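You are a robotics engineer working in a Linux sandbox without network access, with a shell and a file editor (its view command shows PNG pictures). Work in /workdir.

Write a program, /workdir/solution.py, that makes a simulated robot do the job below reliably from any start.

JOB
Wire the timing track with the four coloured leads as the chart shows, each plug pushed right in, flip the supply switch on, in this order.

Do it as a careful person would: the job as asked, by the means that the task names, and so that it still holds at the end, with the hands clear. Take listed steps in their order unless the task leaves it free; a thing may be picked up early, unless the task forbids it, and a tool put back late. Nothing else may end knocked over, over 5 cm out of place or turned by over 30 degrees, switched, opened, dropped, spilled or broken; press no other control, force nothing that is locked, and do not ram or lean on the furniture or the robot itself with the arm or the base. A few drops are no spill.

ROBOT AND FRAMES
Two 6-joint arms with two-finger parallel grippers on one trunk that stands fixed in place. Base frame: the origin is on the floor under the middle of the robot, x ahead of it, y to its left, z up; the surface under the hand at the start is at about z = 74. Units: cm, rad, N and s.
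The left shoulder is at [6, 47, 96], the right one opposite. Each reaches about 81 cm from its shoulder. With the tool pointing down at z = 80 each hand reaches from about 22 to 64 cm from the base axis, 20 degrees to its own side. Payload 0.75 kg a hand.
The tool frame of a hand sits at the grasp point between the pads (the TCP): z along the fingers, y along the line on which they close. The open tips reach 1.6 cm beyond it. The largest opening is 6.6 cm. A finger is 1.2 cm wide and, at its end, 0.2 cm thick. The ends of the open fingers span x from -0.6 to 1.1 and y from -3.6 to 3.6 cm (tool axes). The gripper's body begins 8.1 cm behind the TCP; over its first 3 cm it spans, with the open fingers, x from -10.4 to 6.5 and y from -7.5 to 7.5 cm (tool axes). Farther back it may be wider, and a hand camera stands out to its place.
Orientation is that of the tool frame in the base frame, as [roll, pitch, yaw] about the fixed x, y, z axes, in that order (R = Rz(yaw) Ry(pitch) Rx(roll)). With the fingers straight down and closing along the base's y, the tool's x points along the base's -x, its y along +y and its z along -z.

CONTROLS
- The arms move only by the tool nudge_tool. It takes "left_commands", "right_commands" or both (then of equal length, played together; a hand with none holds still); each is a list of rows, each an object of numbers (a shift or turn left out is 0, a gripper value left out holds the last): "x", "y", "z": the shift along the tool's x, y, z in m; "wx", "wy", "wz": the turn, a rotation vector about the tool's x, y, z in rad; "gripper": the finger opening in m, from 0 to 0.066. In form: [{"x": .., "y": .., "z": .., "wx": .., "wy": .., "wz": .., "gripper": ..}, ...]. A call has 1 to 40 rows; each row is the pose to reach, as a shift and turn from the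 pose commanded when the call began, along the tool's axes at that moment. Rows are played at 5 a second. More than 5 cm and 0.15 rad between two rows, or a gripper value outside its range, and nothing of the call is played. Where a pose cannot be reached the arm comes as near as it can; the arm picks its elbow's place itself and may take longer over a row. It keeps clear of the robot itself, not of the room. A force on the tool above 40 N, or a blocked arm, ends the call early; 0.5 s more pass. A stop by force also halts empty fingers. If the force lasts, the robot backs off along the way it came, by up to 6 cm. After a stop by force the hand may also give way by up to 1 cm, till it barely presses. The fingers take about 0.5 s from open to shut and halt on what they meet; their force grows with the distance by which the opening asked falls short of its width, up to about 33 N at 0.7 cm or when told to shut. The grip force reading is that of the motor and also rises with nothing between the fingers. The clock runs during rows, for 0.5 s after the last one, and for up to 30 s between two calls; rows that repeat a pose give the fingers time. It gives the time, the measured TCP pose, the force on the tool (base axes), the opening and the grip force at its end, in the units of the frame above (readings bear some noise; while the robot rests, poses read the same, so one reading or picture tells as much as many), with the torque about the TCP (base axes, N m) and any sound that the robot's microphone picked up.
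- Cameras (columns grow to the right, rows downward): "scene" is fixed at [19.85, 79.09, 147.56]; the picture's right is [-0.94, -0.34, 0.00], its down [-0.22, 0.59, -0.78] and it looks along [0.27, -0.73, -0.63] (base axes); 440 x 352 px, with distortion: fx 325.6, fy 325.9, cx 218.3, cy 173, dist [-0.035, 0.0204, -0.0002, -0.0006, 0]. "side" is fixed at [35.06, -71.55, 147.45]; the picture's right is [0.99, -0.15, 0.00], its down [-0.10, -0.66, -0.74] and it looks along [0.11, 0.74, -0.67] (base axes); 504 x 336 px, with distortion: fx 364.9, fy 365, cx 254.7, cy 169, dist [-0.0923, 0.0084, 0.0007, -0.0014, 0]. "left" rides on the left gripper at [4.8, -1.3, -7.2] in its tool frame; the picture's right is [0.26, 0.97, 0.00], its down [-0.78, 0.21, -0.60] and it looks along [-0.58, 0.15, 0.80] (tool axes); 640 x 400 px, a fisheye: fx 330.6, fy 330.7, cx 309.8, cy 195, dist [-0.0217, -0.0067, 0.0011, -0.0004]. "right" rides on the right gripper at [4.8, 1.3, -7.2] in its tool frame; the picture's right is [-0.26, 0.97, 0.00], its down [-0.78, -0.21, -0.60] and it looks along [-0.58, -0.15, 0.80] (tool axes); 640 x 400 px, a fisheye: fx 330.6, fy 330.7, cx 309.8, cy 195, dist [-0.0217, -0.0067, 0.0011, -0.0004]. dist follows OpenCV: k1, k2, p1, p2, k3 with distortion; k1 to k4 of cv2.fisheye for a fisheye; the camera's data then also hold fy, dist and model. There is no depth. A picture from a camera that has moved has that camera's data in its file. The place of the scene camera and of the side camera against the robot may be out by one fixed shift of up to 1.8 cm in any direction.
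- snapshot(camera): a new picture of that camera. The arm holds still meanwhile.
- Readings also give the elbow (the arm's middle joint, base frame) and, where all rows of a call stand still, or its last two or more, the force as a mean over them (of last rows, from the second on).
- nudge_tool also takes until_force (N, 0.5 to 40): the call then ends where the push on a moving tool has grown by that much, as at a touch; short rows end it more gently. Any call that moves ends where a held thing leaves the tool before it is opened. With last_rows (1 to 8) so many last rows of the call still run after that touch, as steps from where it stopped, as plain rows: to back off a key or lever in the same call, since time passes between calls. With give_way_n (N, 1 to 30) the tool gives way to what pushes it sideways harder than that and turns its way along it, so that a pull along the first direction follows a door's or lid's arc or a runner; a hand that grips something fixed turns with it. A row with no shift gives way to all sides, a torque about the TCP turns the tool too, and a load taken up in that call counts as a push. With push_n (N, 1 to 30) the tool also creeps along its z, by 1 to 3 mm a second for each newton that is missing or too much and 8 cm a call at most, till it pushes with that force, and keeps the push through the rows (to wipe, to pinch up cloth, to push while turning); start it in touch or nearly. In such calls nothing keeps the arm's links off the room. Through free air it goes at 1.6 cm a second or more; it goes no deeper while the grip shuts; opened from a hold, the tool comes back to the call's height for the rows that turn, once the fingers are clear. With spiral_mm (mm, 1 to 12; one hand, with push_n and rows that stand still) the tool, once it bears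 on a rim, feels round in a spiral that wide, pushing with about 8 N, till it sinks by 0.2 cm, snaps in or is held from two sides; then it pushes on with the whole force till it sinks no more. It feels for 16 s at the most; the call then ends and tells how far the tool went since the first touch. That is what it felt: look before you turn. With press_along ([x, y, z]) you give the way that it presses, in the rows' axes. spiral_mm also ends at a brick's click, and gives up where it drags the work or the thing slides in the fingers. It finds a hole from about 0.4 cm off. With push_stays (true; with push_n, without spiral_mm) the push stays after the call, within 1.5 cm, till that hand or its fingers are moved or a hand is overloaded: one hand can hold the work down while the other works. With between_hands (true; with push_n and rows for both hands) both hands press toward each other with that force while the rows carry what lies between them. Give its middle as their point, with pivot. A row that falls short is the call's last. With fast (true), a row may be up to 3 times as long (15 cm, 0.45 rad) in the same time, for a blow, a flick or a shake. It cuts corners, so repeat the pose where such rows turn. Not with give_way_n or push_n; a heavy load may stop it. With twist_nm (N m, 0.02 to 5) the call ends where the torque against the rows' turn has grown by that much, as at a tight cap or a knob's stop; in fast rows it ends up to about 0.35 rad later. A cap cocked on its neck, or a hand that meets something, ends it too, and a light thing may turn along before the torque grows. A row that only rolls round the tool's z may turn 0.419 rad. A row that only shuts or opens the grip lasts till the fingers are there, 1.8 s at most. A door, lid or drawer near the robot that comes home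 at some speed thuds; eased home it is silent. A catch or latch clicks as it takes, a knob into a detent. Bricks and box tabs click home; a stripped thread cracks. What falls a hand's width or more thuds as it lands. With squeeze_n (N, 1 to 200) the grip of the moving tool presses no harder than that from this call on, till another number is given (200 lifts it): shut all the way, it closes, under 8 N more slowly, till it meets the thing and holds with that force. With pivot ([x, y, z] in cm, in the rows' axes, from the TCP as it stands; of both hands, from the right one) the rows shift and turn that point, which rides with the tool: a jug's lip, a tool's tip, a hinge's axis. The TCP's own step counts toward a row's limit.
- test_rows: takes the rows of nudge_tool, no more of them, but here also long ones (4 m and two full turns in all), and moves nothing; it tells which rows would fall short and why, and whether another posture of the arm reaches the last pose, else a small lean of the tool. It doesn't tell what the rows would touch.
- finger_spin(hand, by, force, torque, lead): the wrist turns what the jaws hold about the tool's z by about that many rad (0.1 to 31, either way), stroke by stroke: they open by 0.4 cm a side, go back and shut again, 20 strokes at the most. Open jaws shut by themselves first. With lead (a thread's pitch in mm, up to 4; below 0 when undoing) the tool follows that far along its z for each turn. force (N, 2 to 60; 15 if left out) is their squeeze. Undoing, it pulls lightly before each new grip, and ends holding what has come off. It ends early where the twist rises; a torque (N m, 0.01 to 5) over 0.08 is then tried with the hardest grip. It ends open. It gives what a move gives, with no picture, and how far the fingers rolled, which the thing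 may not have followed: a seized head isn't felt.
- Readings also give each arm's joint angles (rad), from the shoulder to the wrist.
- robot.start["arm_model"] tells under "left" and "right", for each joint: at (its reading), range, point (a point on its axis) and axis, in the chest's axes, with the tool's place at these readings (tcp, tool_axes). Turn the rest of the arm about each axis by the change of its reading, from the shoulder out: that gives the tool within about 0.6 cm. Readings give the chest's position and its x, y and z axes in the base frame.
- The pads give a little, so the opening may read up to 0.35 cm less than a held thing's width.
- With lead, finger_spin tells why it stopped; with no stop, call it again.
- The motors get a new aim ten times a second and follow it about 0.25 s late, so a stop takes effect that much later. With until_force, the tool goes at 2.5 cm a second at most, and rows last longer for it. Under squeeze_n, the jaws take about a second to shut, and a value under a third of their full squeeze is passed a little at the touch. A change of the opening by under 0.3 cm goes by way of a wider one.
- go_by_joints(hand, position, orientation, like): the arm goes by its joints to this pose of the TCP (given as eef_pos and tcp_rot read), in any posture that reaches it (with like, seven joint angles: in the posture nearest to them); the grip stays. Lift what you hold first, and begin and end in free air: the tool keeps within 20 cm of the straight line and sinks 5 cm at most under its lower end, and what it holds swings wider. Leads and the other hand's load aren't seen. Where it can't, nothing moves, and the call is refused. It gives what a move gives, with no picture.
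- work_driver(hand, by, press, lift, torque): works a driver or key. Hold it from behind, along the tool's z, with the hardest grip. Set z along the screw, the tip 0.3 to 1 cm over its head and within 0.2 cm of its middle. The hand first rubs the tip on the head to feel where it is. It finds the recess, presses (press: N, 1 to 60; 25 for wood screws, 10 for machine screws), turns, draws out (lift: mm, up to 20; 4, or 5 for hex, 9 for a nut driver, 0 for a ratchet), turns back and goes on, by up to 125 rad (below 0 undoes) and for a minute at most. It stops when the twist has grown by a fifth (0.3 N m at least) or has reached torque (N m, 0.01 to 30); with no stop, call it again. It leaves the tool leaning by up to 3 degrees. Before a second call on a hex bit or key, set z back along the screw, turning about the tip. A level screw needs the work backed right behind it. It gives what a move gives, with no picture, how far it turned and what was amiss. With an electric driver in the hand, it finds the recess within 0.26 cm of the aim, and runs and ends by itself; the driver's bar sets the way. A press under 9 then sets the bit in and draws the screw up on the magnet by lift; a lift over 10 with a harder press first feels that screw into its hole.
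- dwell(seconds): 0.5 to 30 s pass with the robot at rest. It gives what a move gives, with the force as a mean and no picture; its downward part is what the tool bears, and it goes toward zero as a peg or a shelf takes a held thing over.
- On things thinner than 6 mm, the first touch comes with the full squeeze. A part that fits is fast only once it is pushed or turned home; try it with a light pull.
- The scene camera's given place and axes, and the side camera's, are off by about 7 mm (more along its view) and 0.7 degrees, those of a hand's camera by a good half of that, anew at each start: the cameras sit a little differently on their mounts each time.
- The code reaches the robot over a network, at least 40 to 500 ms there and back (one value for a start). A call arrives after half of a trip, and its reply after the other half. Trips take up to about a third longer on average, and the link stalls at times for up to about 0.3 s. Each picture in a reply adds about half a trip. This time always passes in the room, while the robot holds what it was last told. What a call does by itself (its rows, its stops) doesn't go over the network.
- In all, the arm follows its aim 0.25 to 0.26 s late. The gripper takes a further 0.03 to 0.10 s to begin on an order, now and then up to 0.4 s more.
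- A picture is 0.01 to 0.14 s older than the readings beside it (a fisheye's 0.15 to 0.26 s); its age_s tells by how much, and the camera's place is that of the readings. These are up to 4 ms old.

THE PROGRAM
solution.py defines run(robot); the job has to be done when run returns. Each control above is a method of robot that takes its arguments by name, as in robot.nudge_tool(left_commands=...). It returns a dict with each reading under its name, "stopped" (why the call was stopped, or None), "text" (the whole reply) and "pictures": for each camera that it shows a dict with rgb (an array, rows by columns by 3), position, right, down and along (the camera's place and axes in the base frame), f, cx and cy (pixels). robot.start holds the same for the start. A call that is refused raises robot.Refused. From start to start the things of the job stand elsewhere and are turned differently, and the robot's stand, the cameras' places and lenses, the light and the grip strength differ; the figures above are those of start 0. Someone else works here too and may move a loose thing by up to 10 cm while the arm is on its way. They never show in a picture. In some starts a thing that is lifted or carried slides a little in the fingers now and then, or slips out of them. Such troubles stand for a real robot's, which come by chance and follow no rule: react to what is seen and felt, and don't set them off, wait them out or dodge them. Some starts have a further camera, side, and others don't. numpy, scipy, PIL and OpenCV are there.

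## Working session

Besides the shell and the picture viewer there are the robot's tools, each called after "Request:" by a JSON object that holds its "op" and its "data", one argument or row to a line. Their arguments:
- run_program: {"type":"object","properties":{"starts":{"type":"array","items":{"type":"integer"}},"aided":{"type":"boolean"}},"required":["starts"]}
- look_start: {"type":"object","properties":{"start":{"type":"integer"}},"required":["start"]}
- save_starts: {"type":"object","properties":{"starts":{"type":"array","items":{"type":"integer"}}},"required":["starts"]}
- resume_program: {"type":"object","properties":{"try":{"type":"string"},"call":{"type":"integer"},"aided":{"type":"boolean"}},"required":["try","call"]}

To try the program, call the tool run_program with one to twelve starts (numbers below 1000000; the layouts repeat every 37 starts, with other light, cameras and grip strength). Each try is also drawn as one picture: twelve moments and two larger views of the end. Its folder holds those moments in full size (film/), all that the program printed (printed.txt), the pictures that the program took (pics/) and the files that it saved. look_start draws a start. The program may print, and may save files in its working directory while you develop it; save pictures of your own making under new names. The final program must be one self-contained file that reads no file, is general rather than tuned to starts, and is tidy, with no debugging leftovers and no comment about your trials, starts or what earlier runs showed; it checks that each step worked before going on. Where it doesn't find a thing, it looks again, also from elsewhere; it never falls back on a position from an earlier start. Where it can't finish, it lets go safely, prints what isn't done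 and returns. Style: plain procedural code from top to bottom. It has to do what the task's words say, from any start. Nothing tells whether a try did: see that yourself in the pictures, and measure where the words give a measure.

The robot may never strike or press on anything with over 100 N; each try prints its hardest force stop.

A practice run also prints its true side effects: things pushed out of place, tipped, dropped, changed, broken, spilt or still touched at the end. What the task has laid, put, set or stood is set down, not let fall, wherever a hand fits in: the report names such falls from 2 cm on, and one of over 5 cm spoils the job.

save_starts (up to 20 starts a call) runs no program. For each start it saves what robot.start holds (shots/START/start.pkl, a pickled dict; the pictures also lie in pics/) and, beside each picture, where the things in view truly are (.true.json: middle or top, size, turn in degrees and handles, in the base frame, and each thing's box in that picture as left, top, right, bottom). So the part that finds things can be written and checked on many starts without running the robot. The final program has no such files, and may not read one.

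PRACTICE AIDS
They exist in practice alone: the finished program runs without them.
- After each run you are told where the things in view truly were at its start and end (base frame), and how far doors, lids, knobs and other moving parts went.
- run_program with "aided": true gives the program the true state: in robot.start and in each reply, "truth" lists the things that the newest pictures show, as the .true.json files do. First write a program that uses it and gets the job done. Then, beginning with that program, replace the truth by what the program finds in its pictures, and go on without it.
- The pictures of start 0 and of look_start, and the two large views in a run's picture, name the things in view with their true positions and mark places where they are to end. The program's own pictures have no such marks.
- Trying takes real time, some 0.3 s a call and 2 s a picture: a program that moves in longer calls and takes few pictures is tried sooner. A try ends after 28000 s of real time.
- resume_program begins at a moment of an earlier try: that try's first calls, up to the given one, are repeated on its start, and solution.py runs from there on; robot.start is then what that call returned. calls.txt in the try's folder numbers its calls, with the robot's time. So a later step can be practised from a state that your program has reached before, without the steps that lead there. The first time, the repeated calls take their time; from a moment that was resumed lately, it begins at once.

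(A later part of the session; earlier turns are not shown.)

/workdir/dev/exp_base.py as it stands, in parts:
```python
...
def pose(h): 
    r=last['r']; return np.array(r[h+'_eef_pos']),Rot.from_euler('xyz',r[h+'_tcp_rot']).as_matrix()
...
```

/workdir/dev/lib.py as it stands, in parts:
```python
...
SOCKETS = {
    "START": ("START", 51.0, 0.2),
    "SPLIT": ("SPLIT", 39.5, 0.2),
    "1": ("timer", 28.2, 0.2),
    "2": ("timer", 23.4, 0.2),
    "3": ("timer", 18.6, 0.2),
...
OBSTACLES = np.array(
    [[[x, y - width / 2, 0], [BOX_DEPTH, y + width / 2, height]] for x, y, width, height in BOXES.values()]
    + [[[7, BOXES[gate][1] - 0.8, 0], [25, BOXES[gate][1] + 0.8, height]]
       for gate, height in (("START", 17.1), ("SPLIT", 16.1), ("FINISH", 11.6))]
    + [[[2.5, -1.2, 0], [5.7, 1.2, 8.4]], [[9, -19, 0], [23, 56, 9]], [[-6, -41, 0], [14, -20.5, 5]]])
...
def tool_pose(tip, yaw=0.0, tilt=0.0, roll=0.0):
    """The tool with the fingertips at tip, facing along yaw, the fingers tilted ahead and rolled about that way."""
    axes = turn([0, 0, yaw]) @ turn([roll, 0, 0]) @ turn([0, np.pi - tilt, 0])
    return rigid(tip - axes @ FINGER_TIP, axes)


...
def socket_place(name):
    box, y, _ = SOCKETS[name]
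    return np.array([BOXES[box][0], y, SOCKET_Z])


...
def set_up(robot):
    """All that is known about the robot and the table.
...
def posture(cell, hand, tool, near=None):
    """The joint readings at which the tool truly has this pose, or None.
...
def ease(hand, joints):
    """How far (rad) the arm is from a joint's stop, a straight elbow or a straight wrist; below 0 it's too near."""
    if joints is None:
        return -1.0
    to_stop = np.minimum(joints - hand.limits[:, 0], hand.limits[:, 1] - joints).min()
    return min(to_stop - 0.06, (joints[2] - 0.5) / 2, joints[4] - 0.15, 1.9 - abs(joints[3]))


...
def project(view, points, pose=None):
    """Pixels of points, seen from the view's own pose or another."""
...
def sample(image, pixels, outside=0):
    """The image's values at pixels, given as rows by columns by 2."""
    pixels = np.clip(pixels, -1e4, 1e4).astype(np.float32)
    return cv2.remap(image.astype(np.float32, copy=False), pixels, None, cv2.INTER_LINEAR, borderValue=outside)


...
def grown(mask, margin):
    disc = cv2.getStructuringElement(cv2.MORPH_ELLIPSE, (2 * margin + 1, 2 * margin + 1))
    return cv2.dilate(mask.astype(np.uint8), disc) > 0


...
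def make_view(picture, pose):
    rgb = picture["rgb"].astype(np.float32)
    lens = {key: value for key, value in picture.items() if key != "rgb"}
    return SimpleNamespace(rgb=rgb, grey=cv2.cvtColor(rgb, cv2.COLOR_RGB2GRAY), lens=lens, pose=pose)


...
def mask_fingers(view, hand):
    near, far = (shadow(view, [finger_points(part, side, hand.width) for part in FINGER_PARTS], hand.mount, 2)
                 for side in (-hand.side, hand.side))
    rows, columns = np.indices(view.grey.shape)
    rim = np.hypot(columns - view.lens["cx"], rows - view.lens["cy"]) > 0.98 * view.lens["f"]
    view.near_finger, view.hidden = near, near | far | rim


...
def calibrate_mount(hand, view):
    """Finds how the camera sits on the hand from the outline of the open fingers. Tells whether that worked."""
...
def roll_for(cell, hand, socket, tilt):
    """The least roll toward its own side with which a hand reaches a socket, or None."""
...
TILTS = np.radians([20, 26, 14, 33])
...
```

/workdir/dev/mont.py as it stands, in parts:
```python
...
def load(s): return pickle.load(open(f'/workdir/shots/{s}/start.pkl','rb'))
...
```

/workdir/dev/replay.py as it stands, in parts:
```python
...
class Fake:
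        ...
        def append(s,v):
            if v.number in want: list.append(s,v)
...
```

View /workdir/view/a.png

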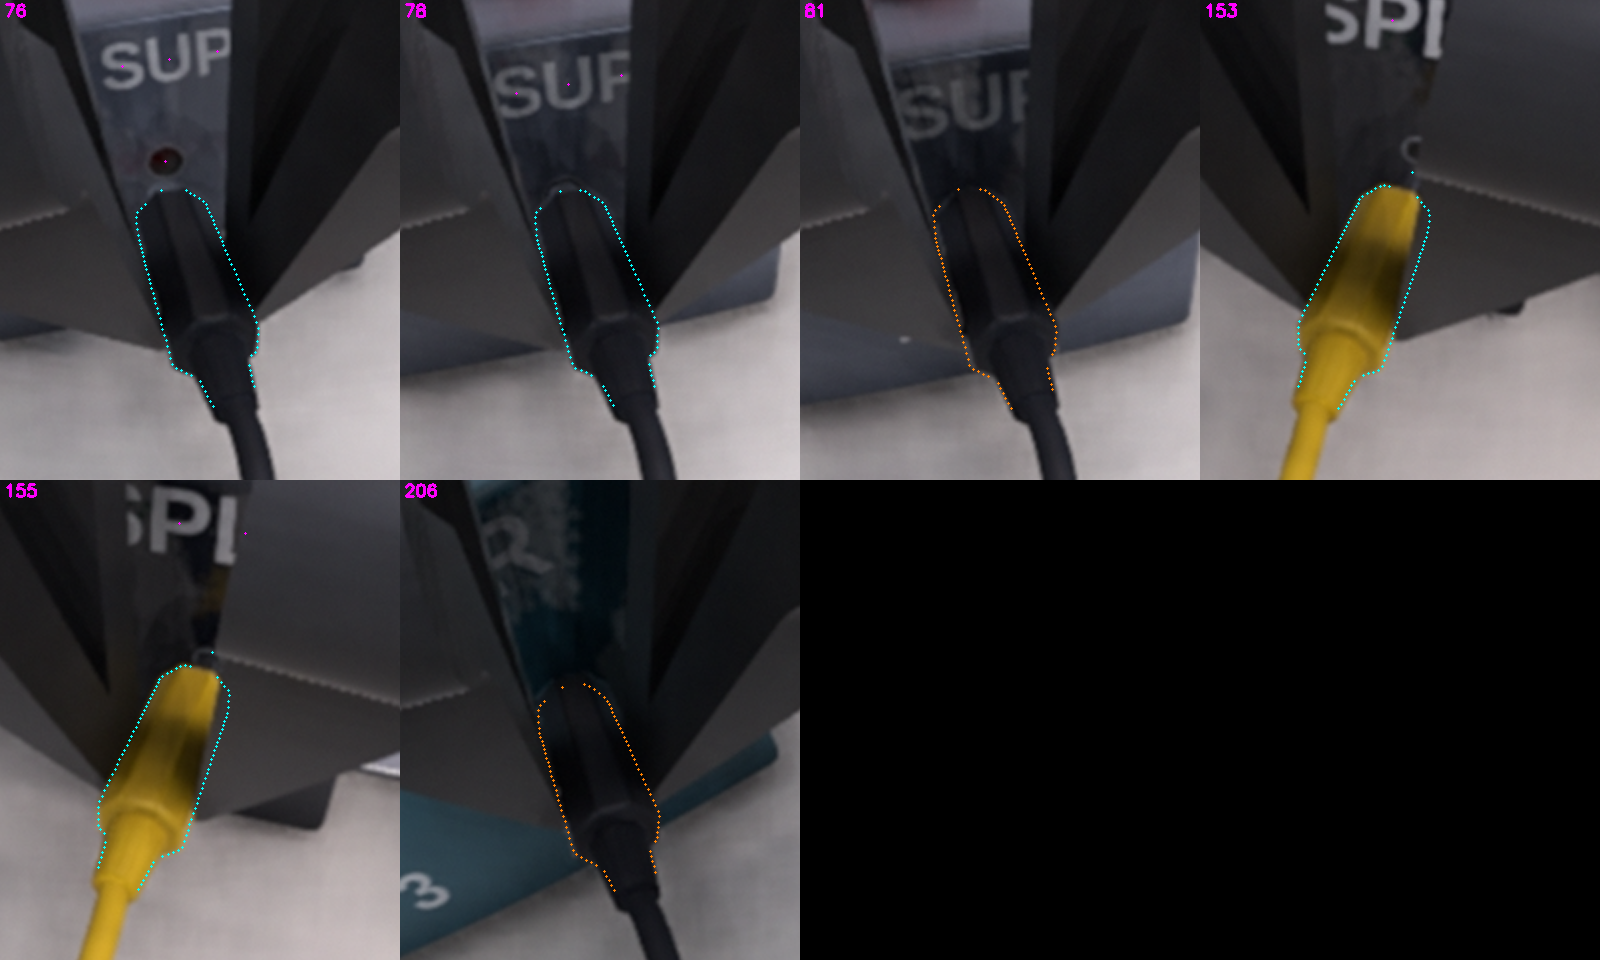

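```bash
cd /workdir/dev && cat > t4.py <<'E'
import lib; from lib import *; from mont import *
st=load(0); cell=set_up(SimpleNamespace(start=st))
x,y=np.mgrid[-33:4:.5,-34:60:.5]; P=np.dstack([x,y,0*x+.6]); want=(x>-30)&(x<-.5)&(y>-24)&(y<56)
V={}
for h in cell.hands:
    v=make_view(st['pictures'][h.name],None); mask_fingers(v,h); v.h=grown(v.hidden,3).astype(np.float32); V[h.name]=v
def cover(h,T):
    v=V[h.name]; v.pose=T@h.mount; r=P-v.pose[:3,3]
    return cv2.erode(((sample(v.h,project(v,P),1)<.01)&(norm(r[...,:2],axis=2)<-.85*r[...,2])).astype(np.uint8),np.ones((5,9)))>0
def easy(h,T):
    e=[]
    for X,Y in((50,-8),(55,-8),(55,-23),(50,-23)):
        cell.state[:3]=X,Y,74; e.append(ease(h,posture(cell,h,T)))
    return min(e)
rng=np.random.default_rng(1)
for Z in (26,29,32):
    p=np.array([[-25,38,-.1,0],[-17,38,0,.2],[-25,-4,.1,0],[-17,-4,0,.2]]); H=[cell.hands[i//2] for i in range(4)]
    def ev(i,q): T=tool_pose(np.array([q[0],q[1],Z]),q[2],q[3]); return cover(H[i],T),easy(H[i],T)
    C=[ev(i,p[i]) for i in range(4)]
    sc=lambda C:np.any([c[0] for c in C],0)[want].mean()+sum(min(c[1]-.1,0) for c in C)+.01*sum(c[0][want].mean() for c in C)
    for it in range(1200):
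        i=it%4; q=p[i]+rng.normal(size=4)*[1.5,2,.06,.04]; D=list(C); D[i]=ev(i,q)
        if sc(D)>sc(C): C=D;p[i]=q
    print(Z,np.any([c[0] for c in C],0)[want].mean(),[round(c[1],2) for c in C]); print(p)
E
python3 t4.py; cat > t5.py <<'E'
from lib import *; from mont import *
bad=[]
for s in range(37):
    st=load(s); cell=set_up(SimpleNamespace(start=st))
    for h in cell.hands:
        if not calibrate_mount(h,make_view(st['pictures'][h.name],None)): bad.append((s,h.name))
print(bad)
E
python3 t5.py
```

```text
26 0.994469746258946 [np.float64(0.4), np.float64(0.19), np.float64(0.25), np.float64(0.15)]
[[-26.41  32.24  -0.11  -0.05]
 [-11.88  34.03  -0.     0.07]
 [-24.61   0.81   0.37  -0.15]
 [-13.7   -1.22   0.41   0.02]]
29 1.0 [np.float64(0.17), np.float64(0.17), np.float64(0.12), np.float64(0.41)]
[[-25.17  28.09  -0.27  -0.09]
 [-15.16  33.25  -0.28   0.03]
 [-24.83   3.86   0.17  -0.1 ]
 [-23.1   -9.95   0.04  -0.21]]
32 1.0 [np.float64(0.12), np.float64(0.14), np.float64(0.11), np.float64(0.14)]
[[-26.73  27.4   -0.19  -0.05]
 [-18.5   32.4   -0.4    0.01]
 [-26.81   4.48   0.21  -0.01]
 [-17.72  -1.01   0.19   0.06]]
[]
```

```bash
cd /workdir/dev && sed -i '/^rng=/,$d' t4.py && cat >> t4.py <<'E'
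for Z in (30,32):
 for mid,half in((17,16),(17,18),(17,20),(17,25)):
  for xs in (((-26,-.07),(-17,.03)),((-25,-.1),(-15,0.0))):
    T=[(h,tool_pose(np.array([X,mid+h.side*half,Z]),-h.side*.26,t)) for h in cell.hands for X,t in xs]
    print(Z,half,xs[0],'%.3f'%np.any([cover(*a) for a in T],0)[want].mean(),np.array([easy(*a) for a in T]))
lib.OBSTACLES0=OBSTACLES
for X in (50,55):
  for Y in (-8,-13,-18,-23):
    cell.state[:3]=X,Y,74; row=[]
    for s in SOCKETS:
        lib.OBSTACLES=np.r_[lib.OBSTACLES0,[socket_place(o)+np.array([[-3.9,-.6,-.6],[0,.6,.6]]) for o in SOCKETS if o!=s]]
        row.append(s+':'+'/'.join(','.join('-' if (r:=roll_for(cell,h,s,t)) is None else '%.0f'%abs(np.degrees(r)) for t in TILTS[:2]) for h in cell.hands))
    print(X,Y,*row)
E
python3 t4.py; python3 - <<'E'
import json,collections
c=collections.defaultdict(list)
for s in range(37):
    T=json.load(open(f'/workdir/shots/{s}/pics/000_scene.true.json'))['things']; c[tuple([t for t in T if 'switch' in t['name']][0]['centre'][:2])].append(s)
print(dict(c))
E
```

```text
30 16 (-26, -0.07) 0.979 [0.33 0.19 0.24 0.08]
30 16 (-25, -0.1) 0.983 [ 0.29  0.1   0.2  -1.  ]
30 18 (-26, -0.07) 0.971 [0.37 0.25 0.3  0.16]
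30 18 (-25, -0.1) 0.976 [0.34 0.17 0.27 0.06]
30 20 (-26, -0.07) 0.961 [0.41 0.3  0.35 0.22]
30 20 (-25, -0.1) 0.969 [0.39 0.23 0.32 0.14]
30 25 (-26, -0.07) 0.913 [0.5  0.4  0.45 0.34]
30 25 (-25, -0.1) 0.918 [0.48 0.34 0.43 0.28]
32 16 (-26, -0.07) 0.992 [ 0.28  0.14  0.19 -0.02]
32 16 (-25, -0.1) 0.988 [ 0.25  0.02  0.15 -1.  ]
32 18 (-26, -0.07) 0.984 [0.33 0.2  0.26 0.1 ]
32 18 (-25, -0.1) 0.983 [ 0.3   0.11  0.22 -0.06]
32 20 (-26, -0.07) 0.975 [0.38 0.25 0.31 0.17]
32 20 (-25, -0.1) 0.977 [0.35 0.18 0.28 0.07]
32 25 (-26, -0.07) 0.933 [0.45 0.36 0.42 0.3 ]
32 25 (-25, -0.1) 0.935 [0.41 0.3  0.39 0.23]
50 -8 START:0,16/-,- SPLIT:0,0/-,- 1:0,0/-,- 2:0,0/-,- 3:0,0/-,- DC IN:0,0/24,24 DC OUT:32,24/0,0 FINISH:-,-/0,0
50 -13 START:0,16/-,- SPLIT:0,0/-,- 1:0,0/-,- 2:0,0/-,- 3:0,0/-,16 DC IN:0,0/8,8 DC OUT:-,-/0,0 FINISH:-,-/0,0
50 -18 START:0,0/-,- SPLIT:0,0/-,- 1:0,0/-,- 2:0,0/-,16 3:8,0/8,0 DC IN:16,16/0,0 DC OUT:-,-/0,0 FINISH:-,-/0,0
50 -23 START:0,0/-,- SPLIT:0,0/-,- 1:0,0/-,16 2:8,0/8,0 3:16,16/0,0 DC IN:-,-/0,0 DC OUT:-,-/0,0 FINISH:-,-/0,0
55 -8 START:0,0/-,- SPLIT:0,0/-,- 1:0,0/-,- 2:0,0/-,- 3:0,0/-,- DC IN:0,0/-,- DC OUT:-,-/0,0 FINISH:-,-/0,0
55 -13 START:0,0/-,- SPLIT:0,0/-,- 1:0,0/-,- 2:0,0/-,- 3:0,0/-,- DC IN:16,8/24,16 DC OUT:-,-/0,0 FINISH:-,-/0,0
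55 -18 START:0,0/-,- SPLIT:0,0/-,- 1:0,0/-,- 2:0,0/-,- 3:16,16/-,16 DC IN:-,-/8,0 DC OUT:-,-/0,0 FINISH:-,-/0,0
55 -23 START:0,0/-,- SPLIT:0,0/-,- 1:0,0/-,- 2:16,16/-,16 3:-,-/8,0 DC IN:-,-/0,0 DC OUT:-,-/0,0 FINISH:-,-/0,0
{(59.1, -13.0): [0, 9, 10, 12, 13, 17, 21, 24, 25], (54.1, -13.0): [1, 2, 3, 5, 7, 16, 18, 20, 27, 28, 29, 30, 31, 32, 33, 34, 35, 36], (59.1, -8.0): [4, 14, 19, 26], (54.1, -23.0): [6, 11, 23], (54.1, -18.0): [8, 15, 22]}
```

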